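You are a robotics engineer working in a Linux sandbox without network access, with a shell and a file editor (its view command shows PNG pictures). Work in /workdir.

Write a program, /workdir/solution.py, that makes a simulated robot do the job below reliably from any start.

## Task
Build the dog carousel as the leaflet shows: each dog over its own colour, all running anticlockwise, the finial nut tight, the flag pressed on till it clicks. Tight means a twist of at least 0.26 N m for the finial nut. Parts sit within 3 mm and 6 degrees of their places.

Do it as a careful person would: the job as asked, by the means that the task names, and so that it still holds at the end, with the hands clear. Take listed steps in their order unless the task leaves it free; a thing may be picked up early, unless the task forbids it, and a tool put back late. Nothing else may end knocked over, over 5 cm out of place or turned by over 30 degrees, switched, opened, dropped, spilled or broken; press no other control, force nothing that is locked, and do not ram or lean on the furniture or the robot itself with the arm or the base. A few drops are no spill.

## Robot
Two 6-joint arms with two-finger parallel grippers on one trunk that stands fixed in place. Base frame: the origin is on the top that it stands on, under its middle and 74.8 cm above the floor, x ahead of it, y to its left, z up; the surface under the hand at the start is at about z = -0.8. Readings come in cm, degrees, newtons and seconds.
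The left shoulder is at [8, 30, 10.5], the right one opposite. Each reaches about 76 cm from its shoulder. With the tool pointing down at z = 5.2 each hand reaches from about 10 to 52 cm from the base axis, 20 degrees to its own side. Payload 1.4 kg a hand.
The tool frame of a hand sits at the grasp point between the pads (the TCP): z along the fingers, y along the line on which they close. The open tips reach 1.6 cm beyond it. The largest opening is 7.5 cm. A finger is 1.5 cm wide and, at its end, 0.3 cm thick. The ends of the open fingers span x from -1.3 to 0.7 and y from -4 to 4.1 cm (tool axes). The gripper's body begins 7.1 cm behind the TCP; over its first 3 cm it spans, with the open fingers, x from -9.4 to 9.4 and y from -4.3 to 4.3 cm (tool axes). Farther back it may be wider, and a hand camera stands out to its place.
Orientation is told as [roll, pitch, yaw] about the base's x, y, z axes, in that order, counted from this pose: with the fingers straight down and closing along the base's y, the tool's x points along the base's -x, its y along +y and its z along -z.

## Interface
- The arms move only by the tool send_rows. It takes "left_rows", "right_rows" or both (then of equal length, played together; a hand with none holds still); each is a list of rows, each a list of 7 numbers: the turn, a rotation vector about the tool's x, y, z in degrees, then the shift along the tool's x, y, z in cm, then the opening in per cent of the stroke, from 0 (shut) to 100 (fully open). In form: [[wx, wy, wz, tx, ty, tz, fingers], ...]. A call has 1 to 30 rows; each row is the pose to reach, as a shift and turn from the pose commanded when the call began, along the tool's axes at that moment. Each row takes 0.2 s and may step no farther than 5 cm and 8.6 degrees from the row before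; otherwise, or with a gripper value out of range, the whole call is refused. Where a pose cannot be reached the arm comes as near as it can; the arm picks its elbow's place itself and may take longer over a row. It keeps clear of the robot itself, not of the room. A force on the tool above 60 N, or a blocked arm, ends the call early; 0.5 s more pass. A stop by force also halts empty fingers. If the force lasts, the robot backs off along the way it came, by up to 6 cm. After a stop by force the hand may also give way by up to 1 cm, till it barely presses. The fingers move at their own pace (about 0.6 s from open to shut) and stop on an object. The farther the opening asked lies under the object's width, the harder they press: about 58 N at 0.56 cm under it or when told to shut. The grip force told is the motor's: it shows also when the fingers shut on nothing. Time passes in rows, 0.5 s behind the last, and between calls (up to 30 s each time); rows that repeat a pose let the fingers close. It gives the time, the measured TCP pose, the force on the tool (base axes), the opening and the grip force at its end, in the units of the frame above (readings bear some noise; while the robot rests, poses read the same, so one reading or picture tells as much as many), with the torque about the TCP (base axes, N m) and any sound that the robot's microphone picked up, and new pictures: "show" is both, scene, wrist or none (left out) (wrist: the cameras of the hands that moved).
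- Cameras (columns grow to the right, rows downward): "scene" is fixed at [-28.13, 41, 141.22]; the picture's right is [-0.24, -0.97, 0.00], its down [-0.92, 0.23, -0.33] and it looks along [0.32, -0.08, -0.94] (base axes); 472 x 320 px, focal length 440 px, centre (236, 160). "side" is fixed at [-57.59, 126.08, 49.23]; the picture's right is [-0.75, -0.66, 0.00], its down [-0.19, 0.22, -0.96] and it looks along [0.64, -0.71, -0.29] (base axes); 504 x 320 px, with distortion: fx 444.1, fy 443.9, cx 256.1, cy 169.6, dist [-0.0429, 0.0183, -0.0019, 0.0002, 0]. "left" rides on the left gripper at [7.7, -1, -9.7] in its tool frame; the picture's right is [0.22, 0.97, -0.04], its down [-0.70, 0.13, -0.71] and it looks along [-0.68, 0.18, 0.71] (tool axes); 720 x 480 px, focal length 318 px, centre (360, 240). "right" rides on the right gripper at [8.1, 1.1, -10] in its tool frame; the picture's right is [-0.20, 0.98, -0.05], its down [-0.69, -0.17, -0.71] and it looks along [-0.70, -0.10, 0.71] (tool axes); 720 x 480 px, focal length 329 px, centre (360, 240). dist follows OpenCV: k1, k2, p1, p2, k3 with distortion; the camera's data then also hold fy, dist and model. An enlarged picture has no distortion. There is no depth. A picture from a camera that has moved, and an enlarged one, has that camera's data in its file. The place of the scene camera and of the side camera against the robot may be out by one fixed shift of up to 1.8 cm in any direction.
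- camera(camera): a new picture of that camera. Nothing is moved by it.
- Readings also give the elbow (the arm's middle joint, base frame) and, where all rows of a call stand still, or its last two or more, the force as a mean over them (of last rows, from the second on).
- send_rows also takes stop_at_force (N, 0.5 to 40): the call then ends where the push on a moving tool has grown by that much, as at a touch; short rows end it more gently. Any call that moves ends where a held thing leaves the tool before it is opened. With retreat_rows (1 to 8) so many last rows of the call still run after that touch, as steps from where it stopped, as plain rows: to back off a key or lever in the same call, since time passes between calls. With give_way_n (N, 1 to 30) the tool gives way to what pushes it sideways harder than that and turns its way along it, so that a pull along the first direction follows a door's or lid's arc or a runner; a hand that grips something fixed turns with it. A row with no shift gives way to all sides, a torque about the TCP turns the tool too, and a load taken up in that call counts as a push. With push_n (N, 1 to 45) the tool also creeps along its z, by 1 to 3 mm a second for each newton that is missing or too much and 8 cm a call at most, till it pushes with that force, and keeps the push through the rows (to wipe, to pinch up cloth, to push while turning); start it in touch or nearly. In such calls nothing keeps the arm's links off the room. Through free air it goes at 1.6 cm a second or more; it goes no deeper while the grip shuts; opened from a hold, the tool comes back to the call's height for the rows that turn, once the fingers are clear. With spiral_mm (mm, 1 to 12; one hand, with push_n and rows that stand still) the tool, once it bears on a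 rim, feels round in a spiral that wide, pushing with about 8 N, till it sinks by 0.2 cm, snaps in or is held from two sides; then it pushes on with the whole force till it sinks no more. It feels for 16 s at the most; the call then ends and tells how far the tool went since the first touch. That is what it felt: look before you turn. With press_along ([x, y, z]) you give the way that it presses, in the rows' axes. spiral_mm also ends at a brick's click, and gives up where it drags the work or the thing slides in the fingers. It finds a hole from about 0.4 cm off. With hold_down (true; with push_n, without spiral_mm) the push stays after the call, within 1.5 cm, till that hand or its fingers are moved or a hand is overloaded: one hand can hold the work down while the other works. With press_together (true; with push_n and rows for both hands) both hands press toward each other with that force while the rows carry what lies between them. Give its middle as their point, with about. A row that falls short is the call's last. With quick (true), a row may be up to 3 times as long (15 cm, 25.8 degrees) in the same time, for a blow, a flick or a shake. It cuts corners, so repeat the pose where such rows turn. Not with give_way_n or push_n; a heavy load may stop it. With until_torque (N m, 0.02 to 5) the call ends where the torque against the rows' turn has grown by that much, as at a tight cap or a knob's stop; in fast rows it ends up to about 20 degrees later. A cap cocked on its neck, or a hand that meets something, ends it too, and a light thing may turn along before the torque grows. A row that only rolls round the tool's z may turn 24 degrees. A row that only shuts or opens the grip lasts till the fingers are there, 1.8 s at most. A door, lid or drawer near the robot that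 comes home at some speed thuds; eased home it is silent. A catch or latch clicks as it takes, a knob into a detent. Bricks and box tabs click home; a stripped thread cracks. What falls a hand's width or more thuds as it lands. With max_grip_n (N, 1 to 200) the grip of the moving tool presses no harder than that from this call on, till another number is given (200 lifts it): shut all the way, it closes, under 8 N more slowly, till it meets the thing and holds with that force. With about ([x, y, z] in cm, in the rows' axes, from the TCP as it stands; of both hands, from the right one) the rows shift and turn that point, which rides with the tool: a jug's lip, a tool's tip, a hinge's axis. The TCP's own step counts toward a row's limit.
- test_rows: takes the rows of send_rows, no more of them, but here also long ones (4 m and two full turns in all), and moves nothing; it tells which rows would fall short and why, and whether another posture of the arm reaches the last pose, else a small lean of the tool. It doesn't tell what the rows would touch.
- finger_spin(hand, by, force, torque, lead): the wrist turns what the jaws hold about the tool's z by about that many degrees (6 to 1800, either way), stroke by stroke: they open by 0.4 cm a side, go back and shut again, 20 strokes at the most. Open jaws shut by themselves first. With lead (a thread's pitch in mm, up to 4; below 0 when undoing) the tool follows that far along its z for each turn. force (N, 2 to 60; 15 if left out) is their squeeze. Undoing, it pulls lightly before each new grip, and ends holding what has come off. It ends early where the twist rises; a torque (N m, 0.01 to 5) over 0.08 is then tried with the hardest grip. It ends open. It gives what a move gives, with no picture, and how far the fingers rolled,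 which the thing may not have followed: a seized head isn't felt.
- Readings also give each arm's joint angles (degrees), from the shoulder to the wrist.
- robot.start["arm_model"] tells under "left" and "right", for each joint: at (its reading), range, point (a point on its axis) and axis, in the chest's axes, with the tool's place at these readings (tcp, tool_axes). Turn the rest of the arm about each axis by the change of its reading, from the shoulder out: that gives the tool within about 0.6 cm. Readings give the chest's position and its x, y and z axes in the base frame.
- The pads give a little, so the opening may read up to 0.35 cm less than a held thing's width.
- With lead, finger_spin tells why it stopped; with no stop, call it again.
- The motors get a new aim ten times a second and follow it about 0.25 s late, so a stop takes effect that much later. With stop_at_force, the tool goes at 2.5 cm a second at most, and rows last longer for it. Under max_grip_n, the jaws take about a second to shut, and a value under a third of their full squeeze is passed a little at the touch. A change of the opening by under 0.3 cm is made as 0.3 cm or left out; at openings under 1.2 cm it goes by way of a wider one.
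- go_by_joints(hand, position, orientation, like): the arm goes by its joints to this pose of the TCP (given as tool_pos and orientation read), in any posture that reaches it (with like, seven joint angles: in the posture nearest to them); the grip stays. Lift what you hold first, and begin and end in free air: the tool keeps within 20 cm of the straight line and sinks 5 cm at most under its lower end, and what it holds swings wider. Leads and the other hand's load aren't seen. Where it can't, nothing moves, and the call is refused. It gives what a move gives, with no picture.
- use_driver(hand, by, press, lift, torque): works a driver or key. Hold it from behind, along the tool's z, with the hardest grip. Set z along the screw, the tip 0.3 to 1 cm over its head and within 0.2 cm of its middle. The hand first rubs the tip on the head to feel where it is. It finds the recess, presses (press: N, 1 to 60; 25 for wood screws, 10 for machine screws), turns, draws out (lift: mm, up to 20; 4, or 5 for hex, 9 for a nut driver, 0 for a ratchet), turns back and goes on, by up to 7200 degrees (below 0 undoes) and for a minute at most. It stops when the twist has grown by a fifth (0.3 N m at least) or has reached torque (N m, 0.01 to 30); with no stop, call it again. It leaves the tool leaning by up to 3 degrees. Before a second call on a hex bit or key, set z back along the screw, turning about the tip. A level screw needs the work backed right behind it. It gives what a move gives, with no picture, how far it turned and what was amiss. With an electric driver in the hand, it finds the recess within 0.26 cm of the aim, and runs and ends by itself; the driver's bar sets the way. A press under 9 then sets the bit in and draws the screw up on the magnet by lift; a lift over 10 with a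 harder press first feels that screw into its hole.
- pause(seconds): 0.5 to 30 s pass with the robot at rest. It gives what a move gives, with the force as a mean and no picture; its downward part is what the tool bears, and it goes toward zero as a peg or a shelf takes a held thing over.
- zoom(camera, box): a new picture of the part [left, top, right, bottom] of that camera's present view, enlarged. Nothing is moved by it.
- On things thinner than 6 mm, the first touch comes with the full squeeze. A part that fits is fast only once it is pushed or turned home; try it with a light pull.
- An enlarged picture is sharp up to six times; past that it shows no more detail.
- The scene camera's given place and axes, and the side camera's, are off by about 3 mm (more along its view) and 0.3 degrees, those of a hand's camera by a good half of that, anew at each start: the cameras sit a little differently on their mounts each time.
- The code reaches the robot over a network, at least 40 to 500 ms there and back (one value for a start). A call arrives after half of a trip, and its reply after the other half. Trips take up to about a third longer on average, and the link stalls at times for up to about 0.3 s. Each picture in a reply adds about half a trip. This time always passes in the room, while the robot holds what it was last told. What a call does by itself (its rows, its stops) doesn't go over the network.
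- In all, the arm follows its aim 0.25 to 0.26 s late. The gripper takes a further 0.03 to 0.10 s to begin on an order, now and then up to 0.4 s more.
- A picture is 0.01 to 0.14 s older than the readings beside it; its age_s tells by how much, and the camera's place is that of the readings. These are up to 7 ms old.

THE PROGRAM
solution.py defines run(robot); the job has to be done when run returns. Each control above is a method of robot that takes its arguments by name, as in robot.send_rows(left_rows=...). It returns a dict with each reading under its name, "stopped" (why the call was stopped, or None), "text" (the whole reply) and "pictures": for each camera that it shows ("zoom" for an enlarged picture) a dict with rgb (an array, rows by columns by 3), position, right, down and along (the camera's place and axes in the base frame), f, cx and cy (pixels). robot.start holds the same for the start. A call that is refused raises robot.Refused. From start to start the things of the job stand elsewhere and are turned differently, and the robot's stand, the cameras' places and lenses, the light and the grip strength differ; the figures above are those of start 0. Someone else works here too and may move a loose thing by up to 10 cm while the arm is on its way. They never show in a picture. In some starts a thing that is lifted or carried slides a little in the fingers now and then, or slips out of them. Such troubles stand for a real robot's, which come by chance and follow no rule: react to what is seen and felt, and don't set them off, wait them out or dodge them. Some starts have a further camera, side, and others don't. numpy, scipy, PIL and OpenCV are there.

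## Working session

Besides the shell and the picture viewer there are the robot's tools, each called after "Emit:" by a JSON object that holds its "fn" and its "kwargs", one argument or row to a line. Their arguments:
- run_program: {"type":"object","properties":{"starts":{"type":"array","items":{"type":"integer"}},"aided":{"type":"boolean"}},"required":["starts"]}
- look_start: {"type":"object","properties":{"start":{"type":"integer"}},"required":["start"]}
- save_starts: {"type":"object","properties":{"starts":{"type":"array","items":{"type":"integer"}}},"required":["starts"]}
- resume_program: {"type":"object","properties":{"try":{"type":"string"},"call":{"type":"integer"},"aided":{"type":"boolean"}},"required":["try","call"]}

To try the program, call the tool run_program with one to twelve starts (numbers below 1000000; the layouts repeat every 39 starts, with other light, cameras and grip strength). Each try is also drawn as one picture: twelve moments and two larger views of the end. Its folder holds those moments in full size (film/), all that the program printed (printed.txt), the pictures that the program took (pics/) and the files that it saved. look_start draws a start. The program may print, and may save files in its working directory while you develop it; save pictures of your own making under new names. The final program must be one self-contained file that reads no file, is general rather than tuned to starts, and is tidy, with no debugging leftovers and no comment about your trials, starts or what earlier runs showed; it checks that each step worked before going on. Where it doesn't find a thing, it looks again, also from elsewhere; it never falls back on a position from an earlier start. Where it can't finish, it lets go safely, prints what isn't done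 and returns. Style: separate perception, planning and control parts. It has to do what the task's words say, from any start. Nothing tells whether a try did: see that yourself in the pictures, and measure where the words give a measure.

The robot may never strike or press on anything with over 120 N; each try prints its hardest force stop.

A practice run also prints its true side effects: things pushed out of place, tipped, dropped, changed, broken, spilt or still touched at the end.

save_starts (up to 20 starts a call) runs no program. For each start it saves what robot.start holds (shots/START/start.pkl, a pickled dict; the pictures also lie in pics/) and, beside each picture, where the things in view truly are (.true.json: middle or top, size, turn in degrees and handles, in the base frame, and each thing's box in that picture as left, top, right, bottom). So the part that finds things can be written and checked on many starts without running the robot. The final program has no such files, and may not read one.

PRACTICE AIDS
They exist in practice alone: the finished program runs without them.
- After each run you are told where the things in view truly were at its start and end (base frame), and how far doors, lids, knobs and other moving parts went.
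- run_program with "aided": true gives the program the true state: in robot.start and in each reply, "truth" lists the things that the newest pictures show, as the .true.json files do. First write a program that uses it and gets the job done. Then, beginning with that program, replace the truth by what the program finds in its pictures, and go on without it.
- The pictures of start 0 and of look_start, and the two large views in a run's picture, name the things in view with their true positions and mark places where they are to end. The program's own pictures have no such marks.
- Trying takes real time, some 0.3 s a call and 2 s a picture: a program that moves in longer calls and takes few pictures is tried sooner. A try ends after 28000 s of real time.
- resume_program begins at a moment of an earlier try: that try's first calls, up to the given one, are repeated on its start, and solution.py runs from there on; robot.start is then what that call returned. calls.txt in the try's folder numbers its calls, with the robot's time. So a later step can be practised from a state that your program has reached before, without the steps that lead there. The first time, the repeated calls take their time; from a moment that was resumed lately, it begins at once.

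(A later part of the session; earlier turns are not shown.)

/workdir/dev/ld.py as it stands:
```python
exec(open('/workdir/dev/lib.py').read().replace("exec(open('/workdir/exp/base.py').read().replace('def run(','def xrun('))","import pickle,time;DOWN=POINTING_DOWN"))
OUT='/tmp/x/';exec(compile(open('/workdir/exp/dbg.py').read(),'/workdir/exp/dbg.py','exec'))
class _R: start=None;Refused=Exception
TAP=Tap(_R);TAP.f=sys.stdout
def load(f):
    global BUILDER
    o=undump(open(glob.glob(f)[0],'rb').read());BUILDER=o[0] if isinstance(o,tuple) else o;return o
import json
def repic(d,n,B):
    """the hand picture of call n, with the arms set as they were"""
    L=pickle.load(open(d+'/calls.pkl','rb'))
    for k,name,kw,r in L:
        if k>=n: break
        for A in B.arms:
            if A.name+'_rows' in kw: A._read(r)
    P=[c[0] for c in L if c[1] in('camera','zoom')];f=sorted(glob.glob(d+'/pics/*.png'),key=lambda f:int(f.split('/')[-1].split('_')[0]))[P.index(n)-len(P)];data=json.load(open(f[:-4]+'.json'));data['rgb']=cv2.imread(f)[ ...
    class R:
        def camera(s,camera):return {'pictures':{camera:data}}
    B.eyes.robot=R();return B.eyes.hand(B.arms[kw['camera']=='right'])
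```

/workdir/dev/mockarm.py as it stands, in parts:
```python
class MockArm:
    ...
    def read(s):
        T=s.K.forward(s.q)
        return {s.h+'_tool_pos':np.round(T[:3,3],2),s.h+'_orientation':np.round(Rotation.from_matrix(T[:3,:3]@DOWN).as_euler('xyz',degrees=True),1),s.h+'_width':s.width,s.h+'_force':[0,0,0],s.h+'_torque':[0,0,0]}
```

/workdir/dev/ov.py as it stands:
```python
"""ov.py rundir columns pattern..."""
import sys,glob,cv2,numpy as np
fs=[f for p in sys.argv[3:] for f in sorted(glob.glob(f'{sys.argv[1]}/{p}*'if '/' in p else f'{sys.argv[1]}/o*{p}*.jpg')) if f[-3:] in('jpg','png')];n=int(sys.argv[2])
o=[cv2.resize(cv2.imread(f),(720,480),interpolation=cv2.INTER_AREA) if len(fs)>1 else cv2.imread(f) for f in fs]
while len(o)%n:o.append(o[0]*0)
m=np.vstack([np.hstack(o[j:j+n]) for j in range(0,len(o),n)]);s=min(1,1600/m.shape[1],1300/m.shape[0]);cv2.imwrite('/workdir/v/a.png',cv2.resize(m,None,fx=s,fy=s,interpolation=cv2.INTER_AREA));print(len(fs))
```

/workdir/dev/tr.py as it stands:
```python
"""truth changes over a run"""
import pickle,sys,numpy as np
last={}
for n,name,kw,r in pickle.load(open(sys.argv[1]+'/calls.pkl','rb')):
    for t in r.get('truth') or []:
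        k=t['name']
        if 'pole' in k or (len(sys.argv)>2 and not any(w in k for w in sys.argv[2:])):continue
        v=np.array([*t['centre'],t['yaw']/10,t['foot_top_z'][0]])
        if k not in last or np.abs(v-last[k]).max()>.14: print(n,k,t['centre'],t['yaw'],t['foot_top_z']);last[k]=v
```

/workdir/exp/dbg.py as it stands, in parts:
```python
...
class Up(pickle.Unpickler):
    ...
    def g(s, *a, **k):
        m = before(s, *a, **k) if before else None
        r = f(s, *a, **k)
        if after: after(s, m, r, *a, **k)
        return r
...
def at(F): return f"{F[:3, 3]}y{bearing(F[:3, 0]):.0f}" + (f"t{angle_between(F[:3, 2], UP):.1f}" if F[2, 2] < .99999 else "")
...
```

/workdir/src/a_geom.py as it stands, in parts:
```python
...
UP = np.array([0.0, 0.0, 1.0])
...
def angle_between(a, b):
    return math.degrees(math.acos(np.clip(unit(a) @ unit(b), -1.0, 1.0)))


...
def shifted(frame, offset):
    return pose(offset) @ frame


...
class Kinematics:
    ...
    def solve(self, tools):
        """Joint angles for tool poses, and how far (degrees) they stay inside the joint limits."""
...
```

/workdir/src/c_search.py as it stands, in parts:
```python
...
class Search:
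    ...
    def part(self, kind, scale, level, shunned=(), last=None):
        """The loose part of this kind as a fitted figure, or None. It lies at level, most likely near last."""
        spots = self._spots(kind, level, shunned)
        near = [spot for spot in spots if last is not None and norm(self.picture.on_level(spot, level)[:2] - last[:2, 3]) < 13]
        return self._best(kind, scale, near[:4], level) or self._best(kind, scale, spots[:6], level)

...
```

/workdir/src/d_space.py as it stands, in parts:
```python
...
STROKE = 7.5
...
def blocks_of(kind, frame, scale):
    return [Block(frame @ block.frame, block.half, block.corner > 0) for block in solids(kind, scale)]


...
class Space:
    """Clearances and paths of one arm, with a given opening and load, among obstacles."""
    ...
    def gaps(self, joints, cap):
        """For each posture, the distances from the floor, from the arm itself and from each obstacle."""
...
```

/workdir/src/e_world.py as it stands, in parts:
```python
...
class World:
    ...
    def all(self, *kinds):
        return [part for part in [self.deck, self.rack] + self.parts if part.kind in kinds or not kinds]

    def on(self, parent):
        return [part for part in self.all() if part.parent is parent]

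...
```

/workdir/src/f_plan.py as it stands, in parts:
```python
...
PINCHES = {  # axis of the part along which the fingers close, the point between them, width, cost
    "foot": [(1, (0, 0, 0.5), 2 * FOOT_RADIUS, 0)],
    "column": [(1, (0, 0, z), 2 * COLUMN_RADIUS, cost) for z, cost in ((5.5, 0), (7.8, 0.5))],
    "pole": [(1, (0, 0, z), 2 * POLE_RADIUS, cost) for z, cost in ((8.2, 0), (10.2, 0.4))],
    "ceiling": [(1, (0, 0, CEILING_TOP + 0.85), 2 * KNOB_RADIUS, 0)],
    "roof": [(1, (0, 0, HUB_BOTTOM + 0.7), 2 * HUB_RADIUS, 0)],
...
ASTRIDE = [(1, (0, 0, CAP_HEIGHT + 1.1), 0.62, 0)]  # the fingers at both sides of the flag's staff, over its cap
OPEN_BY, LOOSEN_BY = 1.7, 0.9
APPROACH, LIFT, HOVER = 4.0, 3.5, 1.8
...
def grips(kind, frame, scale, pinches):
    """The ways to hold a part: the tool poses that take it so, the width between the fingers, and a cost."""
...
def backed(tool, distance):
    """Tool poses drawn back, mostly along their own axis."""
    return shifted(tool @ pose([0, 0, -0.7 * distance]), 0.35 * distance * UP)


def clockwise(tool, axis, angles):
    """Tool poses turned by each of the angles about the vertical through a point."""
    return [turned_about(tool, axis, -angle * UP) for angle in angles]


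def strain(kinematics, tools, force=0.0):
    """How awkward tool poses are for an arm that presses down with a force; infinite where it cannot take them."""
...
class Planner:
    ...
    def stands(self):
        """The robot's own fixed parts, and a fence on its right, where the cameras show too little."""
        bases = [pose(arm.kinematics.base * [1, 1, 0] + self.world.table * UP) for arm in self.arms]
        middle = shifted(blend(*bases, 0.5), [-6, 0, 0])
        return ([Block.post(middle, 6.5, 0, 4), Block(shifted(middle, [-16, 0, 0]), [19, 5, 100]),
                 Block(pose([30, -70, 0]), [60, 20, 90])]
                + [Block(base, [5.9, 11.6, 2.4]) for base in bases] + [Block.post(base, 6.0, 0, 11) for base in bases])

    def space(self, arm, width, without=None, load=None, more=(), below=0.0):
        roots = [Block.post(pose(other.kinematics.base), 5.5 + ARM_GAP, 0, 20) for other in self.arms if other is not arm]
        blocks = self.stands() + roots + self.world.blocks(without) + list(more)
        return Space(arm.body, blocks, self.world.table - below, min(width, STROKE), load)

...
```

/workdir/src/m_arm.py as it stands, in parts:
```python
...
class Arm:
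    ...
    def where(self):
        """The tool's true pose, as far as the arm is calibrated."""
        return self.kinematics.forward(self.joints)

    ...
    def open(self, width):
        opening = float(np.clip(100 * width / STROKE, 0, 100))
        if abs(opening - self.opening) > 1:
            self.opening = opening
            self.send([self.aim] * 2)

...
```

View /workdir/v/a.png

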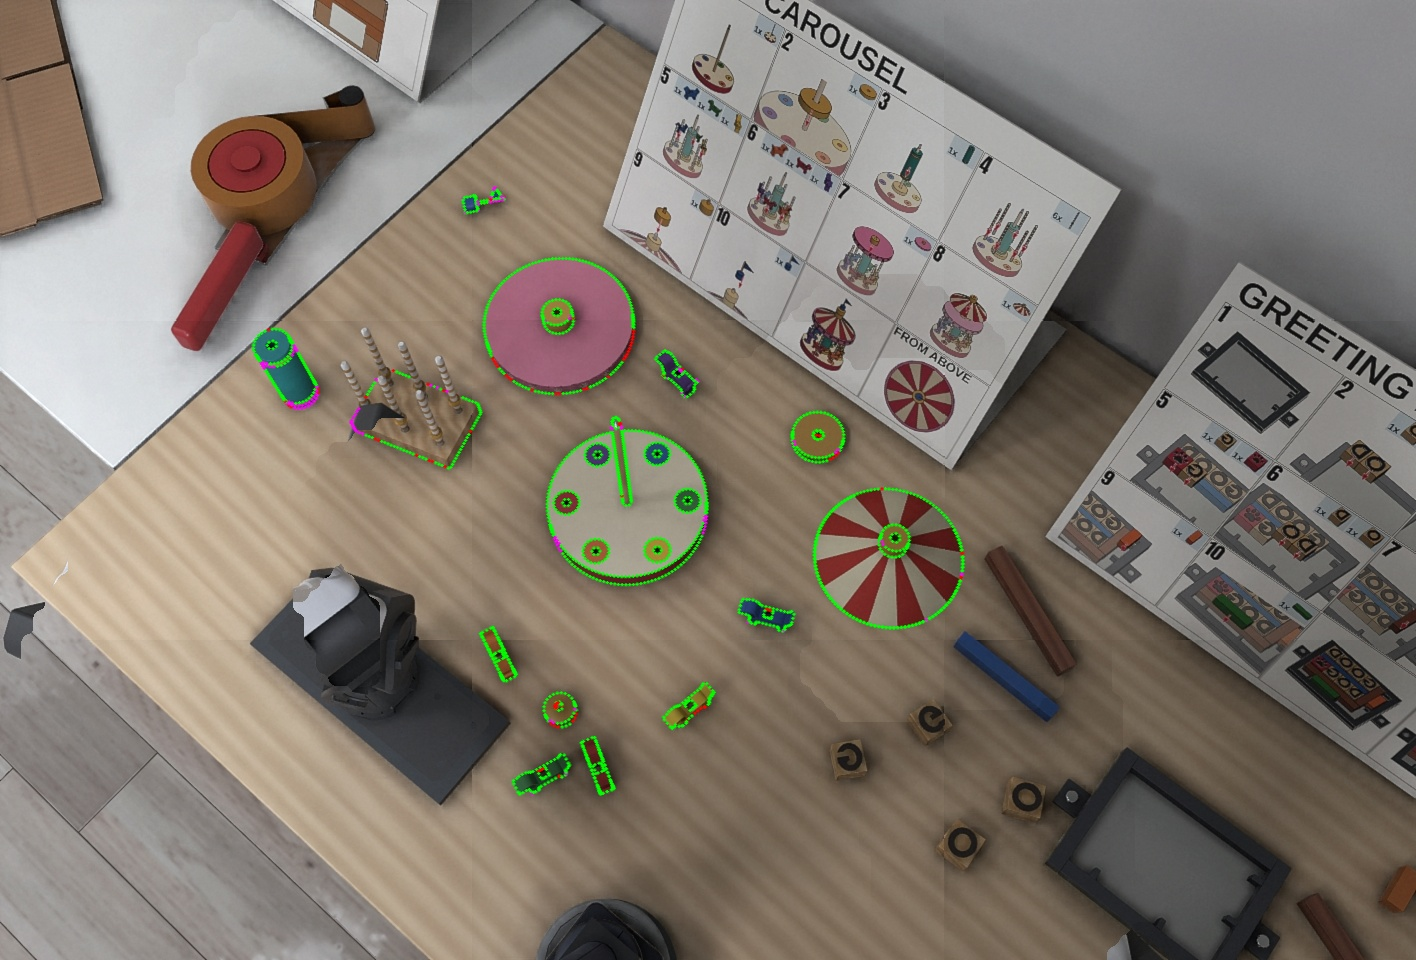

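```bash
cd /workdir; cat src/d_space.py; sed -n '/^class Kinematics/,$p' src/a_geom.py
```

```text
# ======================================================================================
# Planning: free space
# ======================================================================================

STROKE = 7.5
FINGER_END = 1.6
ARM_GAP = 4.0
POINTING_DOWN = np.diag([-1.0, 1.0, -1.0])


class Block:
    """An obstacle: a box with half sizes, or a cylinder about its z axis."""

    def __init__(self, frame, half, cylinder=False):
        self.frame, self.half = frame, np.asarray(half, float)
        self.corner = self.half[0] if cylinder else 0.0
        self.extent = np.abs(frame[:3, :3]) @ self.half

    @classmethod
    def post(cls, frame, radius, bottom, top):
        return cls(frame @ pose([0, 0, (bottom + top) / 2]), [radius, radius, (top - bottom) / 2], True)

    def distance(self, points):
        p = np.abs((points - self.frame[:3, 3]) @ self.frame[:3, :3]) - self.half
        x, y, z = p[..., 0] + self.corner, p[..., 1] + self.corner, p[..., 2]
        flat = np.hypot(np.maximum(x, 0), np.maximum(y, 0)) + np.minimum(np.maximum(x, y), 0) - self.corner
        return np.hypot(np.maximum(flat, 0), np.maximum(z, 0)) + np.minimum(np.maximum(flat, z), 0)

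    def spheres(self):
        """Rows of x, y, z and radius along its outside."""
        radius = self.half.min()
        inner, step = self.half - radius, max(1.4 * radius, 0.8)
        x, y, z = (np.linspace(-h, h, int(math.ceil(2 * h / step)) + 1) for h in inner)
        flat = itertools.product(x, y)
        if self.corner:
            flat = [inner[0] * heading(a)[:2] for a in np.linspace(0, 360, int(4 * inner[0]) + 1, endpoint=False)]
        return np.insert(place(self.frame, [[*p, h] for p in flat for h in z]), 3, radius, axis=1)


@functools.cache
def solids(kind, scale):
    """Blocks that stand in for a part, in its own frame."""
    cone = [(np.interp(z + 0.15, [0, HUB_BOTTOM], [ROOF_RADIUS, HUB_RADIUS]), z, z + 0.5) for z in np.arange(0, 3, 0.5)]
    posts = {
        "deck": [(DECK_RADIUS, 0, DECK_TOP), (MAST_RADIUS, DECK_TOP, MAST_TOP)],
        "foot": [(FOOT_RADIUS, 0, FOOT_HEIGHT)],
        "column": [(COLUMN_RADIUS, 0, COLUMN_HEIGHT)],
        "pole": [(POLE_RADIUS, 0, POLE_LENGTH), (BEAD_RADIUS, BEAD_BOTTOM, BEAD_TOP)],
        "ceiling": [(CEILING_RADIUS, 0, CEILING_TOP), (KNOB_RADIUS, CEILING_TOP, KNOB_TOP)],
        "roof": cone + [(HUB_RADIUS, 3, HUB_TOP)],
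        "nut": [(NUT_RADIUS, 0, NUT_SIDE), (PEG_RADIUS, NUT_SIDE, NUT_TOP)],
        "flag": [(CAP_RADIUS, 0, CAP_HEIGHT), (STAFF_RADIUS, CAP_HEIGHT, FLAG_TOP)],
    }
    boxes = {
        "rack": [((0, 0, RACK_TOP / 2), (*RACK_HALF, RACK_TOP / 2))],
        "flag": [((1.2, 0, 3.45), (1.1, 0.1, 0.35))],
        **dict.fromkeys(DOGS, [((-0.05, 0, 1.02), (1.7, DOG_HALF, 1.02)), ((1.8, 0, 2.5), (0.8, DOG_HALF, 0.5)),
                               ((-2.0, 0, 2.25), (0.27, DOG_HALF, 0.42))]),
    }
    return ([Block.post(np.eye(4), *(scale * np.array(post))) for post in posts.get(kind, [])]
            + [Block(pose(scale * np.array(middle)), scale * np.array(half)) for middle, half in boxes.get(kind, [])])


def blocks_of(kind, frame, scale):
    return [Block(frame @ block.frame, block.half, block.corner > 0) for block in solids(kind, scale)]


def spheres_of(kind, frame, scale):
    return np.vstack([block.spheres() for block in blocks_of(kind, frame, scale)])


class Clutter:
    """Unknown low things on the table, from a mask of what is not bare in a plan view."""

    def __init__(self, plan, mask, table):
        self.plan = plan
        self.apart = ndimage.distance_transform_edt(~mask) * plan.cell
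        self.top = table + np.minimum(2.5 + 2 * plan.cell * ndimage.distance_transform_edt(mask), 8.0)
        self.extent = np.array([*(np.array(mask.shape) * plan.cell / 2), 4.0])
        self.frame = pose(np.append(plan.low, table) + self.extent)

    def distance(self, points):
        cells = np.clip(((points[..., :2] - self.plan.low) / self.plan.cell + 0.5).astype(int), 0,
                        np.array(self.plan.shape) - 1)
        x, y = cells[..., 0], cells[..., 1]
        return np.hypot(self.apart[x, y], np.maximum(points[..., 2] - self.top[x, y], 0))


def finger_section(z):
    """Back edge, front edge (tool x) and thickness of a finger at a place along the tool's z."""
    back = np.interp(z, [-5.8, -4.6, -4.2, -3.3, FINGER_END], [-9.1, -9.1, -7.2, -5.2, -0.75])
    front = np.interp(z, [-5.8, FINGER_END], [0.9, 0.5])
    thickness = np.interp(z, [-5.0, -4.0, -2.0, 0.0, FINGER_END], [2.9, 2.1, 1.1, 0.5, 0.28])
    return back, front, thickness


def hand_spheres(camera):
    """Rows of x, y, z, radius and side (which finger it rides on) that fill the hand."""
    rows = []
    z = FINGER_END - 0.15
    while z > -5.0:
        back, front, thickness = finger_section(z)
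        radius = thickness / 2
        step = max(0.5, 1.3 * radius)
        for x in np.linspace(back + radius, front - radius, int((front - back - thickness) / step) + 2):
            rows += [[x, side * radius, z, radius, side] for side in (-1, 1)]
        z -= step
    rows += [[x, side * 2.1, -5.3, 0.8, side] for x in np.linspace(-8.4, 0.2, 7) for side in (-1, 1)]
    rows += [[x, y, -6.7, 1.15, 0] for x in np.linspace(-8.4, -0.2, 6) for y in np.linspace(-3.2, 3.2, 5)]
    rows += [[-4.4, 0, z, 3.0, 0] for z in (-9.5, -12, -14.5, -17)] + [[-7.8, 0, -8.8, 1.8, 0]]
    eye = np.asarray(camera) + 0.8 * unit(camera)
    rows += [[*p, 0.55, 0] for p in np.linspace([-1.2, 0, -11.3], eye, 10)[:-1]] + [[*eye, 1.7, 0]]
    return np.array(rows, float)


class Body:
    """Spheres that cover one arm, grown a little with their distance from the tool point."""

    def __init__(self, kinematics, camera):
        self.kinematics = kinematics
        self.hand = hand_spheres(camera)
        growth = 0.03 * np.maximum(np.linalg.norm(self.hand[:, :3], axis=1) - 2.0, 0.0)
        self.hand[:, 3] += growth
        self.hand[:, 1] += growth * self.hand[:, 4]

    def spheres(self, joints, width, load=None):
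        """Centres (poses x spheres x 3) and radii; load holds rows of x, y, z, radius in the tool."""
        tools, points = self.kinematics.chain(joints)
        local = self.hand[:, :4].copy()
        local[:, 1] += self.hand[:, 4] * width / 2
        if load is not None:
            local = np.vstack([local, load])
        centres = [local[:, :3] @ tools[:, :3, :3].transpose(0, 2, 1) + tools[:, None, :3, 3]]
        shoulder, elbow, wrist, middle = points.transpose(1, 0, 2)
        motor = np.cross(unit(middle - wrist), unit(np.cross(UP, shoulder - self.kinematics.base)))
        links = [(middle + 5.5 * motor, 4.2), (wrist, 4.8), ((wrist + middle) / 2, 4.5), (elbow, 6.0)]
        links += [(elbow + s * (wrist - elbow), 4.0) for s in (0.2, 0.35, 0.5, 0.65, 0.8)]
        links += [(shoulder + s * (elbow - shoulder), 4.2) for s in (0.55, 0.7, 0.85)]
        centres.append(np.stack([c for c, _ in links], 1))
        return np.concatenate(centres, 1), np.concatenate([local[:, 3], [r for _, r in links]])

    def root(self, joints):
        """Rows of x, y, z and radius that cover the stand and the upper arm."""
        shoulder, elbow = self.kinematics.chain(joints)[1][0, :2]
        return np.insert([shoulder - 5 * UP, *np.linspace(shoulder, elbow, 7)], 3, [5.5, 5.5] + [4.2] * 6, axis=1)

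    def balls(self, joints, width, margin=0.0):
        """The spheres of one posture as rows of x, y, z and radius."""
        (centres,), radii = self.spheres(joints, width)
        return np.column_stack([centres, radii + margin])

    def blocks(self, joints):
        """The arm as an obstacle to the other one."""
        balls = np.vstack([self.balls(joints, 0.0)[-13:], self.root(joints)[2:4]]) + [0, 0, 0, ARM_GAP]
        hand = Block(self.kinematics.forward(joints) @ pose([-4.3, 0, -8]), np.array([5.2, 5.5, 9.6]) + ARM_GAP)
        return [Block.post(pose(centre), radius, -radius, radius) for *centre, radius in balls] + [hand]


class Space:
    """Clearances and paths of one arm, with a given opening and load, among obstacles."""

    def __init__(self, body, blocks, floor, width, load=None):
        self.body, self.blocks, self.floor, self.width, self.load = body, blocks, floor, width, load
        self.kinematics = body.kinematics

    def gaps(self, joints, cap):
        """For each posture, the distances from the floor, from the arm itself and from each obstacle."""
        joints = np.atleast_2d(joints)
        centres, radii = self.body.spheres(joints, self.width, self.load)
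        low, high = (centres - radii[:, None]).min(1), (centres + radii[:, None]).max(1)
        out = np.full((len(joints), len(self.blocks) + 2), cap)
        out[:, 0], out[:, 1] = low[:, 2] - self.floor, self._from_itself(joints, centres[:, :-12], radii[:-12])
        for column, block in enumerate(self.blocks, 2):
            middle = block.frame[:3, 3]
            near = np.flatnonzero((np.maximum(low - middle, middle - high) - block.extent).max(1) < cap)
            if len(near):
                out[near, column] = (block.distance(centres[near]) - radii).min(1)
        return np.minimum(out, cap)

    def clearance(self, joints, cap=4.0):
        return self.gaps(joints, cap).min(1)

    def _from_itself(self, joints, centres, radii):
        """How well the hand keeps off the upper arm, and the wrist off the axis about which the arm swings."""
        points = self.kinematics.chain(joints)[1] - self.kinematics.base
        offset, along = centres - self.kinematics.base - points[:, :1], unit(points[:, 1:2] - points[:, :1])
        reach = np.clip((offset * along).sum(-1, keepdims=True), 0.0, self.kinematics.UPPER)
        ahead = (points[:, 3, :2] * unit(points[:, 0, :2])).sum(1)
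        return np.minimum((np.linalg.norm(offset - reach * along, axis=-1) - radii).min(1), ahead) - 4.5

    def tool_clearance(self, tools, cap=4.0):
        """Clearance of tool poses; poses out of reach get a large negative value."""
        joints, margin = self.kinematics.solve(tools)
        out = np.full(len(joints), -9.0)
        if (margin > 0).any():
            out[margin > 0] = self.clearance(joints[margin > 0], cap)
        return out

    def path(self, start, goal, wanted=2.0, tries=600):
        """Joint waypoints from start to goal, or None. Near its ends it may be as near to each thing as they are."""
        ends = np.array([start, goal])
        tight = self.gaps(ends, wanted + 0.15) - 0.15

        def free(a, b):
            steps = np.linspace(a, b, int(np.abs(b - a).max() / 1.5) + 2)
            away = np.abs(steps[:, None] - ends).max(-1, keepdims=True)
            need = np.minimum((tight + 0.12 * np.maximum(away - 3.0, 0.0)).min(1), wanted)
            return bool((self.gaps(steps, wanted + 0.1) >= need).all())

        if free(start, goal):
            return [start, goal]
        for lift in (10, 20, 35, 50):
            for first, second in ((1, 1), (0, 1), (1, 0)):
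                route = [start, self._raised(start, lift * first), self._raised(goal, lift * second), goal]
                if all(free(a, b) for a, b in zip(route, route[1:])):
                    return self._shortened(route, free)
        route = self._grown(start, goal, free, tries)
        return self._shortened(route, free) if route else None

    def _raised(self, joints, lift):
        limits = self.kinematics.limits
        return np.clip(joints + lift * np.array([0, -0.7, 0.0, 0.3, 0, 0]), limits[:, 0] + 3, limits[:, 1] - 3)

    def _grown(self, start, goal, free, tries):
        random = np.random.default_rng(0)
        low = np.minimum(np.minimum(start, goal), [min(start[0], goal[0]) - 25, -50, 40, -10, 45, -100])
        high = np.maximum(np.maximum(start, goal), [max(start[0], goal[0]) + 25, 30, 140, 86, 135, 100])
        low, high = np.maximum(low, self.kinematics.limits[:, 0]), np.minimum(high, self.kinematics.limits[:, 1])
        trees = [[[start]], [[goal]]]
        for attempt in range(tries):
            own, other = trees[attempt % 2], trees[1 - attempt % 2]
            target = random.uniform(low, high)
            branch = min(own, key=lambda b: norm(b[-1] - target))
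            step = target - branch[-1]
            new = branch[-1] + step * min(1.0, random.uniform(8, 50) / norm(step))
            if not free(branch[-1], new):
                continue
            own.append(branch + [new])
            mate = min(other, key=lambda b: norm(b[-1] - new))
            if free(new, mate[-1]):
                route = own[-1] + mate[::-1]
                return route[::-1] if attempt % 2 else route
        return None

    @staticmethod
    def _shortened(route, free):
        out, at = [route[0]], 0
        while at < len(route) - 1:
            at = next(k for k in range(len(route) - 1, at, -1) if k == at + 1 or free(route[at], route[k]))
            out.append(route[at])
        return out
class Kinematics:
    """Closed-form model of one arm. Joints: swing, shoulder, elbow, wrist pitch, wrist tilt, roll."""

    SHOULDER_OUT, SHOULDER_UP = 2.0, 10.5
    UPPER, FORE, FORE_BEND = 26.4, 25.224, 13.76
    WRIST, HAND, CRANK = 7.4, 16.63, 4.4
    STIFFNESS = np.array([80.0, 80.0, 80.0, 10.0, 10.0, 10.0])  # N m per radian

    def __init__(self, model):
        self.base = np.array([model["point"][0][0], model["point"][0][1], 0.0])
        self.offsets = np.zeros(6)
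        self.sense = np.sign(model["axis"][0][2])
        self.limits = np.delete(np.array(model["range"], float), 2, axis=0)

    def chain(self, joints):
        """Tool poses, and the shoulder, elbow and two wrist points, for rows of joint angles."""
        q = np.radians(np.atleast_2d(joints) + self.offsets)
        swing = self.sense * q[:, 0]
        zero = np.zeros(len(q))
        out = np.stack([np.cos(swing), np.sin(swing), zero], 1)
        side = np.stack([-np.sin(swing), np.cos(swing), zero], 1)

        def pitched(angle):
            return np.sin(angle)[:, None] * out + np.cos(angle)[:, None] * UP

        shoulder = self.base + self.SHOULDER_OUT * out + self.SHOULDER_UP * UP
        elbow = shoulder + self.UPPER * pitched(q[:, 1])
        wrist = elbow + self.FORE * pitched(q[:, 1] + q[:, 2] - math.radians(self.FORE_BEND))
        pitch = q[:, 1] + q[:, 2] + q[:, 3]
        ahead, back = pitched(pitch), pitched(pitch + math.pi / 2)
        centre = wrist + self.WRIST * ahead
        tilt = (-self.sense * (q[:, 4] - math.pi / 2))[:, None]
        z = np.cos(tilt) * ahead + np.sin(tilt) * side
        across = np.cos(tilt) * side - np.sin(tilt) * ahead
        roll = (self.sense * q[:, 5])[:, None]
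        x = np.cos(roll) * back + np.sin(roll) * across
        y = np.cos(roll) * across - np.sin(roll) * back
        tool = np.zeros((len(q), 4, 4))
        tool[:, :3, 0], tool[:, :3, 1], tool[:, :3, 2] = x, y, z
        tool[:, :3, 3] = centre + self.HAND * z + self.CRANK * x
        tool[:, 3, 3] = 1.0
        return tool, np.stack([shoulder, elbow, wrist, centre], 1)

    def forward(self, joints):
        return self.chain(joints)[0][0]

    def solve(self, tools):
        """Joint angles for tool poses, and how far (degrees) they stay inside the joint limits."""
        tools = np.asarray(tools).reshape(-1, 4, 4)
        x, z = tools[:, :3, 0], tools[:, :3, 2]
        centre = tools[:, :3, 3] - self.HAND * z - self.CRANK * x - self.base
        swing = np.arctan2(centre[:, 1], centre[:, 0])
        zero = np.zeros(len(tools))
        out = np.stack([np.cos(swing), np.sin(swing), zero], 1)
        side = np.stack([-np.sin(swing), np.cos(swing), zero], 1)
        tilt = np.arcsin(np.clip((z * side).sum(1), -1, 1))
        pitch = math.pi - np.arctan2((z * out).sum(1), -z[:, 2])
        back = np.cos(pitch)[:, None] * out - np.sin(pitch)[:, None] * UP
        roll = np.arctan2((x * np.cross(z, back)).sum(1), (x * back).sum(1))
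        far = np.hypot(centre[:, 0], centre[:, 1]) - self.SHOULDER_OUT - self.WRIST * np.sin(pitch)
        high = centre[:, 2] - self.SHOULDER_UP - self.WRIST * np.cos(pitch)
        cosine = (far ** 2 + high ** 2 - self.UPPER ** 2 - self.FORE ** 2) / (2 * self.UPPER * self.FORE)
        bend = np.arccos(np.clip(cosine, -1, 1))
        shoulder = np.arctan2(far, high) - np.arctan2(self.FORE * np.sin(bend),
                                                      self.UPPER + self.FORE * np.cos(bend))
        elbow = bend + math.radians(self.FORE_BEND)
        joints = np.degrees(np.stack([self.sense * swing, shoulder, elbow, pitch - shoulder - elbow,
                                      math.pi / 2 - self.sense * tilt, self.sense * roll], 1)) - self.offsets
        return joints, np.where(cosine > 0.995, -1.0, self.margin(joints))

    def margin(self, joints):
        return np.minimum(joints - self.limits[:, 0], self.limits[:, 1] - joints).min(-1)

    def joints(self, tool):
        return self.solve(tool)[0][0]

    def lead(self, joints, point, force):
        """By how much the joints' aims must lead them for a point on the tool to press with a force."""
        here, *there = (self.chain(joints + step)[0][:, :3] @ [*point, 1] for step in np.eye(7, 6, -1) / 100)
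        return np.degrees(np.degrees(((there - here) * force).sum(-1)).T / self.STIFFNESS)
```

```bash
cd /workdir && export OMP_NUM_THREADS=1 && cat > dev/why.py <<'E'
exec(open('/workdir/dev/ld.py').read())
def why(B,part,swing=0.0,force=0.0,top=6):
    P,world=B.planner,B.world;frame=part.where();own=blocks_of(part.kind,frame,world.scale)
    pinches=ASTRIDE if force and part.kind=='flag' else PINCHES[part.kind]
    for arm in B.arms:
        R=[]
        for tools,width,dis in grips(part.kind,frame,world.scale,pinches):
            stages=[tools,backed(tools,APPROACH),shifted(tools,LIFT*UP)]+clockwise(tools,frame[:3,3],np.linspace(0,swing,int(swing/30)+1) if force else [])
            st=np.array([strain(arm.kinematics,s,force*(k>2)) for k,s in enumerate(stages)]);wide=min(width+OPEN_BY,STROKE);sp=P.space(arm,wide,part,below=1.0)
            Q,M=arm.kinematics.solve(tools);Mm=np.min([arm.kinematics.solve(s)[1] for s in stages],0)
            o1=Space(arm.body,own,world.table,wide).gaps(Q,.5);o2=Space(arm.body,own,-np.inf,width).gaps(Q,.5);g=np.min([sp.gaps(arm.kinematics.solve(s)[0],1.5) for s in stages],0)
            for k in range(len(tools)):
                bad=np.isinf(st[:,k]).sum()*.3+max(2.5-Mm[k],0)*.1+max(.03-o1[k,[0]+list(range(2,o1.shape[1]))].min(),0)+max(-.2-o2[k,2:].min(),0)+max(.25-g[k].min(),0)
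                R.append((bad,f"  bad {bad:.2f} w{width:.1f} lean{angle_between(tools[k,:3,2],-UP):.0f} q{Q[k].round()} m{Mm[k]:.0f} st{st[:,k].round(1)} own{o1[k,2:].min():.2f},{o2[k,2:].min():.2f} self{g[k,1]:.2f} blk{g[k,2:].min():.2f}@{g[k,2:].argmin()}"))
        print(arm.name,part.kind,at(frame));[print(r[1]) for r in sorted(R)[:top]]
E
python3 - <<'E'
exec(open('/workdir/dev/why.py').read())
B=load('runs/033_start62/k0680_orange.pk');print(B.arms[0].kinematics.limits.T);why(B,B.world.all('orange')[0])
E
dev/lg runs/033_start21 'TROUBLE|LOSE|plan |find|heard' 200 | awk '$1>=1450' | head -30; python3 dev/tr.py runs/033_start21 flag | tail -12
```

```text
[[-148.  -88.    2.  -88.    2. -118.]
 [ 173.  118.  175.   88.  178.  118.]]
left orange [13.72 23.29  0.4 ]y66
  bad 0.95 w4.6 lean20 q[ 34.  -4. 138.  63.  86.  13.] m14 st[0.2 0.  0.1] own0.50,-0.00 self-0.58 blk-0.70@3
  bad 1.08 w4.6 lean26 q[ 34.   3. 135.  65.  86.  12.] m12 st[0.1 0.  0. ] own0.50,-0.00 self-0.14 blk-0.83@15
  bad 1.24 w4.6 lean14 q[ 35. -11. 141.  62.  87.  14.] m16 st[0.3 0.1 0.1] own0.50,-0.00 self-0.99 blk-0.77@3
  bad 1.26 w1.1 lean8 q[ 71. -26. 150.  60.  96. -40.] m17 st[0.8 0.4 0.5] own0.50,-0.00 self-0.99 blk-1.01@3
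  bad 1.34 w1.1 lean14 q[ 75. -20. 149.  60.  99. -35.] m17 st[0.7 0.3 0.4] own0.50,-0.00 self-0.62 blk-1.09@3
  bad 1.46 w1.1 lean20 q[ 79. -13. 147.  60. 101. -30.] m17 st[0.6 0.3 0.4] own0.50,-0.00 self-0.21 blk-1.21@3
right orange [13.72 23.29  0.4 ]y66
  bad 3.77 w4.6 lean46 q[ 72.  63.  35.  71.  43. -82.] m-1 st[1.6 inf inf] own0.50,-0.00 self1.50 blk-2.57@7
  bad 4.08 w3.2 lean46 q[ 72.  62.  40.  67.  43. -82.] m8 st[1.4 inf inf] own-0.07,-0.62 self1.50 blk-2.71@7
  bad 4.27 w3.2 lean32 q[69. 64. 43. 68. 57. 93.] m10 st[0.9 1.3 1.3] own-0.07,-0.66 self1.50 blk-3.47@7
  bad 4.37 w4.6 lean32 q[69. 65. 38. 71. 57. 93.] m4 st[1.1 inf inf] own0.50,0.00 self1.50 blk-3.52@7
  bad 4.55 w1.1 lean46 q[ 87.  31.  99.   2. 104.  14.] m74 st[0.1 0.1 0.1] own0.50,-0.00 self1.50 blk-4.30@7
  bad 4.85 w4.6 lean40 q[ 74.  65.  29.  75.  49. -80.] m-1 st[1.6 inf inf] own0.50,0.00 self1.50 blk-3.65@7
1599 plan flag [44.33 61.7 1.23]y136t90.0 left w0.0 lean20 q[-53. 55. 53. 58. 74. 72.] drop0.0 c18.5 PUSH [-. -5. .]
1614 !! LOSE flag shove sure
1627 find flag [44.88 58.62 1.23]y173t90.0
1634 plan flag [44.99 58.28 1.23]y172t90.0 left w0.0 lean8 q[-49. 52. 55. 66. 84. 75.] drop0.0 c2.0 PUSH [2.5 -4.33 .]
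1653 !! LOSE flag shove sure
1667 !! LOSE deck check sure
1667 find deck [37.76 53.52 .4]y-173 flag [47.72 54.15 1.23]y-165t90.0
1681 plan flag [47.87 53.69 1.23]y-166t90.0 None
1681 !! TROUBLE the hands have no way to handle the flag
1689 plan flag [47.75 53.73 1.23]y-166t90.0 None
1689 !! TROUBLE the hands have no way to handle the flag
1697 plan flag [47.76 53.99 1.23]y-166t90.0 None
1697 !! TROUBLE the hands have no way to handle the flag
1705 plan flag [47.75 53.77 1.23]y-166t90.0 None
1705 !! TROUBLE the hands have no way to handle the flag
1713 plan flag [47.73 53.84 1.23]y-166t90.0 None
1713 !! TROUBLE the hands have no way to handle the flag
1721 plan flag [47.82 53.89 1.23]y-166t90.0 None
1721 !! TROUBLE the hands have no way to handle the flag
1729 plan flag [47.75 53.76 1.23]y-166t90.0 None
1729 !! TROUBLE the hands have no way to handle the flag
1737 plan flag [47.7 53.86 1.23]y-166t90.0 None
1737 !! TROUBLE the hands have no way to handle the flag
1739 !! TROUBLE the flag could not be mounted
```

```bash
cd /workdir && diff <(sed -n '/def stands/,/def space/p' /tmp/src_032/f_plan.py) <(sed -n '/def stands/,/def space/p' src/f_plan.py); grep -h '  > ' runs/03[123]_*/log.txt | sed -E 's/^\[[^]]*\]//; s/[0-9.]+/N/g' | sort | uniq -c | sort -rn | cut -c1-330 | head -20; dev/lg runs/032_start13 'plan nut|  >' 330 | tail -8; ls exp; grep -l test_rows exp/* runs/*/solution.py | head
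```

```text
7c7
<                 + [Block(base, [4.5, 11, 2.0]) for base in bases] + [Block.post(base, 5.5, 0, 11) for base in bases])
---
>                 + [Block(base, [5.9, 11.6, 2.4]) for base in bases] + [Block.post(base, 6.0, 0, 11) for base in bases])
     96    > send_rows stops so far: N
     26    > send_rows heard: thud
     19    > send_rows left hand out of reach, approached as far as the arm can: row N (row N: the arm would meet the robot's body; short by N cm and N degrees)
     18    > send_rows stopped in row N (left hand): the torque grew by the amount asked; the commanded pose is now the measured one
     15    > send_rows heard: snap
      7    > go_by_joints stops so far: N
      4    > send_rows right hand out of reach, approached as far as the arm can: row N (row N: the arm would meet the other arm; short by N cm and N degrees)
      3    > send_rows stops so far: N | stopped in row N (right hand): the arm was blocked (hand on something outside); the commanded pose is now the measured one
      3    > send_rows stopped in row N (right hand): the torque grew by the amount asked; the commanded pose is now the measured one
      2    > send_rows stops so far: N | stopped in row N (left hand): the arm was blocked (hand on something outside); the commanded pose is now the measured one
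      2    > send_rows heard: snap | stops so far: N | stopped in row N (left hand): the arm was blocked (hand on something outside); the commanded pose is now the measured one
      1    > send_rows stopped in row N (left hand): the held thing left the tool; the commanded pose is now the measured one
      1    > send_rows left hand out of reach, approached as far as the arm can: row N (row N: the arm would meet the other arm; short by N cm and N degrees)
      1    > send_rows left hand out of reach, approached as far as the arm can: row N (row N: joint N at its end (N is at the shoulder); short by N cm and N degrees) | stops so far: N
1598 plan nut [13.11 39.86 .4]y0 left w2.8 lean28 q[-31. -27. 151. 64. 114. 104.] drop0.0 c5.6 
1608 > send_rows left hand out of reach, approached as far as the arm can: row 2 (row 2: the arm would meet the robot's body; short by .3 cm and .0 degrees)
1611 plan nut [12.99 39.96 .4]y0 left w2.8 lean22 q[-65. -31. 152. 61. 65. -98.] drop0.0 c6.6 
1619 > send_rows left hand out of reach, approached as far as the arm can: row 1 (row 1: the arm would meet the robot's body; short by .8 cm and 1.0 degrees)
1622 plan nut [13.18 39.98 .4]y0 left w2.8 lean28 q[-31. -27. 151. 63. 114. 103.] drop0.0 c6.8 
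1634 > send_rows left hand out of reach, approached as far as the arm can: row 1 (row 1: the arm would meet the robot's body; short by .4 cm and .0 degrees)
1637 plan nut [13.01 39.99 .4]y0 left w2.8 lean22 q[-41. -26. 150. 64. 107. 109.] drop0.0 c7.7 
1648 > send_rows left hand out of reach, approached as far as the arm can: row 1 (row 1: the arm would meet the robot's body; short by .5 cm and .0 degrees)
askew.py
base.py
dbg.py
e1.py
e2.py
e3.py
e4.py
e5.py
e6.py
lim.py
pushpics.py
r1.py
r2.py
r3.py
r4.py
r5.py
r6.py
rt.py
```

```bash
cd /workdir && export OMP_NUM_THREADS=1 && python3 - <<'E'
exec(open('/workdir/dev/why.py').read())
for k in (1599,1634,1681):
    B=load(f'runs/033_start21/k{k}_flag.pk');B.arms=B.arms[:1];why(B,B.world.all('flag')[0],top=4)
print([(p.kind,at(p.where())) for p in B.world.on(None)],len(B.planner.stands()),len(B.world.fixtures))
for b in B.world.fixtures:print(at(b.frame),b.half)
E
python3 dev/ov.py runs/033_start21 1 layout
```

```text
left flag [44.33 61.7   1.23]y136t90.0
  bad 1.71 w1.6 lean30 q[-35.  39.  79.  35. 106.   8.] m46 st[0. 0. 0.] own0.50,-0.09 self1.50 blk-1.46@44
  bad 2.00 w1.6 lean36 q[-34.  34.  89.  24. 106.   7.] m57 st[0. 0. 0.] own0.50,-0.10 self1.50 blk-1.75@13
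  bad 2.34 w1.6 lean41 q[-34.  30.  98.  12. 107.   5.] m69 st[0. 0. 0.] own0.50,-0.10 self1.50 blk-2.09@13
  bad 2.39 w1.6 lean20 q[-44.  48.  60.  53.  79.   9.] m27 st[0. 0. 0.] own0.50,-0.07 self1.50 blk-2.14@47
left flag [44.99 58.28  1.23]y172t90.0
  bad 0.82 w1.6 lean10 q[-38.  53.  51.  67.  97.  48.] m11 st[0.2 0.5 0.5] own0.50,0.00 self1.50 blk-0.57@44
  bad 0.90 w1.6 lean25 q[-32.  55.  48.  70. 114.  51.] m7 st[0.3 0.9 0.7] own0.50,-0.08 self1.50 blk-0.65@44
  bad 1.13 w1.6 lean30 q[-30.  49.  59.  61. 119.  51.] m18 st[0.3 0.3 0.3] own0.50,-0.09 self1.50 blk-0.88@44
  bad 1.39 w1.6 lean41 q[-27.  41.  77.  44. 128.  49.] m36 st[0.6 0.6 0.6] own0.50,-0.10 self1.50 blk-1.14@44
left flag [47.87 53.69  1.23]y-166t90.0
  bad 1.58 w1.6 lean20 q[-19.  47.  68.  61. 109. -92.] m18 st[0.4 0.4 0.4] own0.50,0.00 self1.50 blk-1.33@8
  bad 1.75 w1.6 lean14 q[-21.  47.  66.  64. 103. -94.] m16 st[0.4 0.4 0.4] own0.50,0.00 self1.50 blk-1.50@44
  bad 1.82 w1.6 lean23 q[-19.  36.  88.  41. 109. -92.] m26 st[0.4 0.4 0.4] own0.50,-0.07 self1.50 blk-1.57@46
  bad 1.83 w1.6 lean34 q[-15.  39.  88.  39. 121. -88.] m30 st[0.5 0.5 0.5] own0.50,-0.09 self1.50 blk-1.58@8
[('deck', '[37.81 53.35  0.4 ]y-177'), ('rack', '[27.3  70.35  0.4 ]y85'), ('flag', '[47.87 53.69  1.23]y-166t90.0')] 7 1
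[59.92 52.72 13.01]y0t26.0 [ 2. 22. 15.]
1
```

View /workdir/v/a.png

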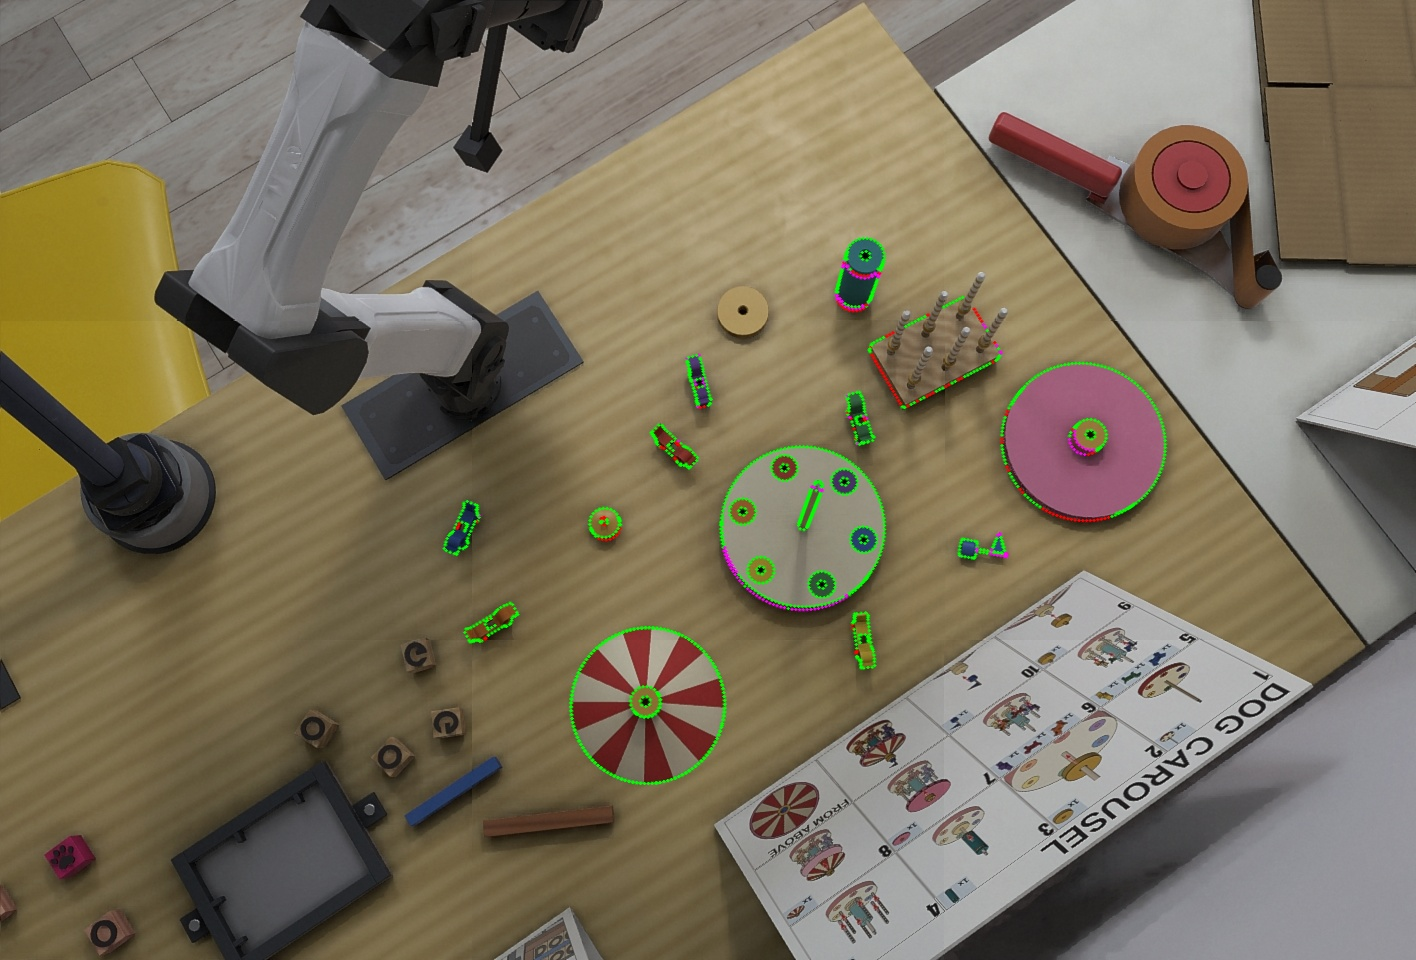

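```bash
cd /workdir && for s in 13 16 17 20 22 24 26; do echo "-- $s"; dev/lg runs/033_start$s '.' 150 | awk '/ADVANCE flag/{f=1} /ADVANCE trim/{f=0} f' | grep -E 'plan|press|heard|inspect flag|TROUBLE|lower' | tail -9 | sed -E 's/ T\[.*\] err/ err/'; done
```

```text
-- 13
1714 plan flag [37.22 47.87 20.49]y113t0.8 left w0.6 lean40 q[-21. 2. 82. 66. 115. 37.] drop0.0 c1.4 
1720 inspect flag .82 n147 g1 p2 d[1.24 -.37 .67 .03 .01 .03] seat[-70.45 .15]
1726 inspect flag .85 n136 g1 p2 d[-.17 .24 4.53 -. .01 .02] seat[-65.92 .17]
1745 lower 10 calls, short .22 F[2.3 -.9 3.3]
1746 press 8 F[2.1 .4 8.8] err[-.1 -.01 -.16 -.19] 
1747 press 8 F[-3.8 . 3.1] err[-. -.01 -.13 -.21] 
1748 > send_rows heard: snap
1748 press 14 F[.5 .5 14.7] err[-.01 -.13 -.18 -.44] 
1749 press 0 F[1.6 -.2 2.4] err[.09 .12 .15 .29] 
-- 16
1673 inspect flag .70 n175 g1 p2 d[-.61 .23 .21 -.01 . -.01] seat[-29.01 .14]
1693 lower 11 calls, short .22 F[-2.3 1. -.7]
1694 press 8 F[3. . 9.4] err[.06 -.09 .04 -.14] 
1695 press 8 F[-1.7 -.3 5.9] err[.26 -.05 .15 -.15] 
1696 press 14 F[.7 .4 14.1] err[.22 -.21 .11 -.27] 
1697 press 14 F[-1. .6 11.7] err[.18 -.19 .15 -.29] 
1698 > send_rows heard: snap
1698 press 20 F[.6 -.5 19.8] err[.38 -.3 .2 -.74] 
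1699 press 0 F[-4.8 1. -3.5] err[.13 .28 -.15 .6] 
-- 17
1467 press 14 F[-.2 .4 12.7] err[.06 -.12 .09 -.3] 
1468 press 20 F[-.5 .3 18.] err[-.05 -.28 .12 -.42] 
1469 press 20 F[.6 -.1 18.6] err[-. -.28 .13 -.43] 
1470 press 27 F[. -2. 22.5] err[.06 -.3 .22 -.96] 
1471 press 27 F[-.9 -.9 21.1] err[-.03 -.29 .22 -.97] 
1472 press 34 F[2.3 -2.5 28.8] err[.02 -.39 .21 -1.09] 
1473 press 34 F[-1.6 -1.1 24.5] err[-.05 -.42 .2 -1.15] 
1474 > send_rows heard: snap
1474 press 0 F[1.5 -.2 6.9] err[.26 .43 -.14 .99] 
-- 20
1619 press 8 F[.4 .6 7.2] err[.1 -.1 .02 -.16] 
1620 press 8 F[-1.7 .3 7.2] err[.27 -.03 .09 -.2] 
1621 press 14 F[.7 -.1 13.2] err[.06 -.27 -.04 -.36] 
1622 press 14 F[-.2 .3 13.6] err[.33 -.22 .11 -.39] 
1623 press 20 F[1.6 -2.4 18.8] err[.11 -.35 .14 -.74] 
1624 press 20 F[.1 -.5 17.7] err[.25 -.28 .11 -.95] 
1625 > send_rows heard: snap
1625 press 27 F[-1. .4 21.9] err[.11 -.37 .04 -1.16] 
1626 press 0 F[-5.6 3. -1.9] err[.39 .34 -.06 .98] 
-- 22
1666 inspect flag .84 n179 g1 p2 d[1.06 .89 10.27 .01 -.01 .02] seat[-82.75 .03]
1673 inspect flag .81 n208 g1 p2 d[-.95 -.89 .29 .01 -.01 .09] seat[-82.46 .12]
1692 lower 10 calls, short .26 F[4.5 5.8 5.1]
1693 press 8 F[2.8 2.9 8.2] err[.01 -.21 -.13 -.36] 
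1694 press 8 F[1.7 1.5 9.3] err[.06 -.13 -.03 -.4] 
1695 press 14 F[-.5 -1.2 10.8] err[.13 -.3 -.16 -.72] 
1696 > send_rows heard: snap
1696 press 14 F[.3 1.5 13.5] err[.1 -.26 -.08 -.73] 
1697 press 0 F[-4.8 -7. -5.5] err[-.04 .25 .21 .52] 
-- 24
1476 lower 15 calls, short .24 F[-8.3 -.9 -3.7]
1480 inspect flag .77 n162 g1 p2 d[-.07 .19 1.6 . -.01 -.14] seat[-26.08 .11]
1480 plan flag [35.29 4.66 19.91]y170 left w0.6 lean34 q[43. 8. 76. 63. 99. 13.] drop0.0 c0.8 
1487 inspect flag .74 n166 g1 p2 d[.2 .02 .05 .03 -. .01] seat[-26.03 .12]
1493 inspect flag .72 n170 g1 p2 d[-.13 .01 .35 . -. -.] seat[-25.68 .12]
1514 lower 12 calls, short .05 F[.6 -1.1 2.9]
1515 > send_rows heard: snap
1515 press 8 F[2.4 -1.3 8.2] err[-.19 -.2 .04 -.25] 
1516 press 0 F[-3.6 3. -3.4] err[-.06 .01 -.1 .13] 
-- 26
1635 press 14 F[.5 .6 14.2] err[.07 -.29 -.08 -.42] 
1636 press 20 F[-.2 1.1 19.3] err[.17 -.42 -.16 -.77] 
1637 press 20 F[-.3 -.3 18.8] err[.12 -.4 -.16 -.76] 
1638 press 27 F[2.1 1.6 22.9] err[.17 -.42 -.08 -1.27] 
1639 press 27 F[-.3 -.5 22.] err[.28 -.45 -.06 -1.28] 
1640 press 34 F[3.8 4.1 32.6] err[.28 -.44 -.18 -1.43] 
1641 > send_rows heard: snap
1641 press 34 F[1. 1.2 31.1] err[.38 -.67 -.28 -1.56] 
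1642 press 0 F[1.4 .3 5.4] err[-.35 .25 .25 1.28] 
```

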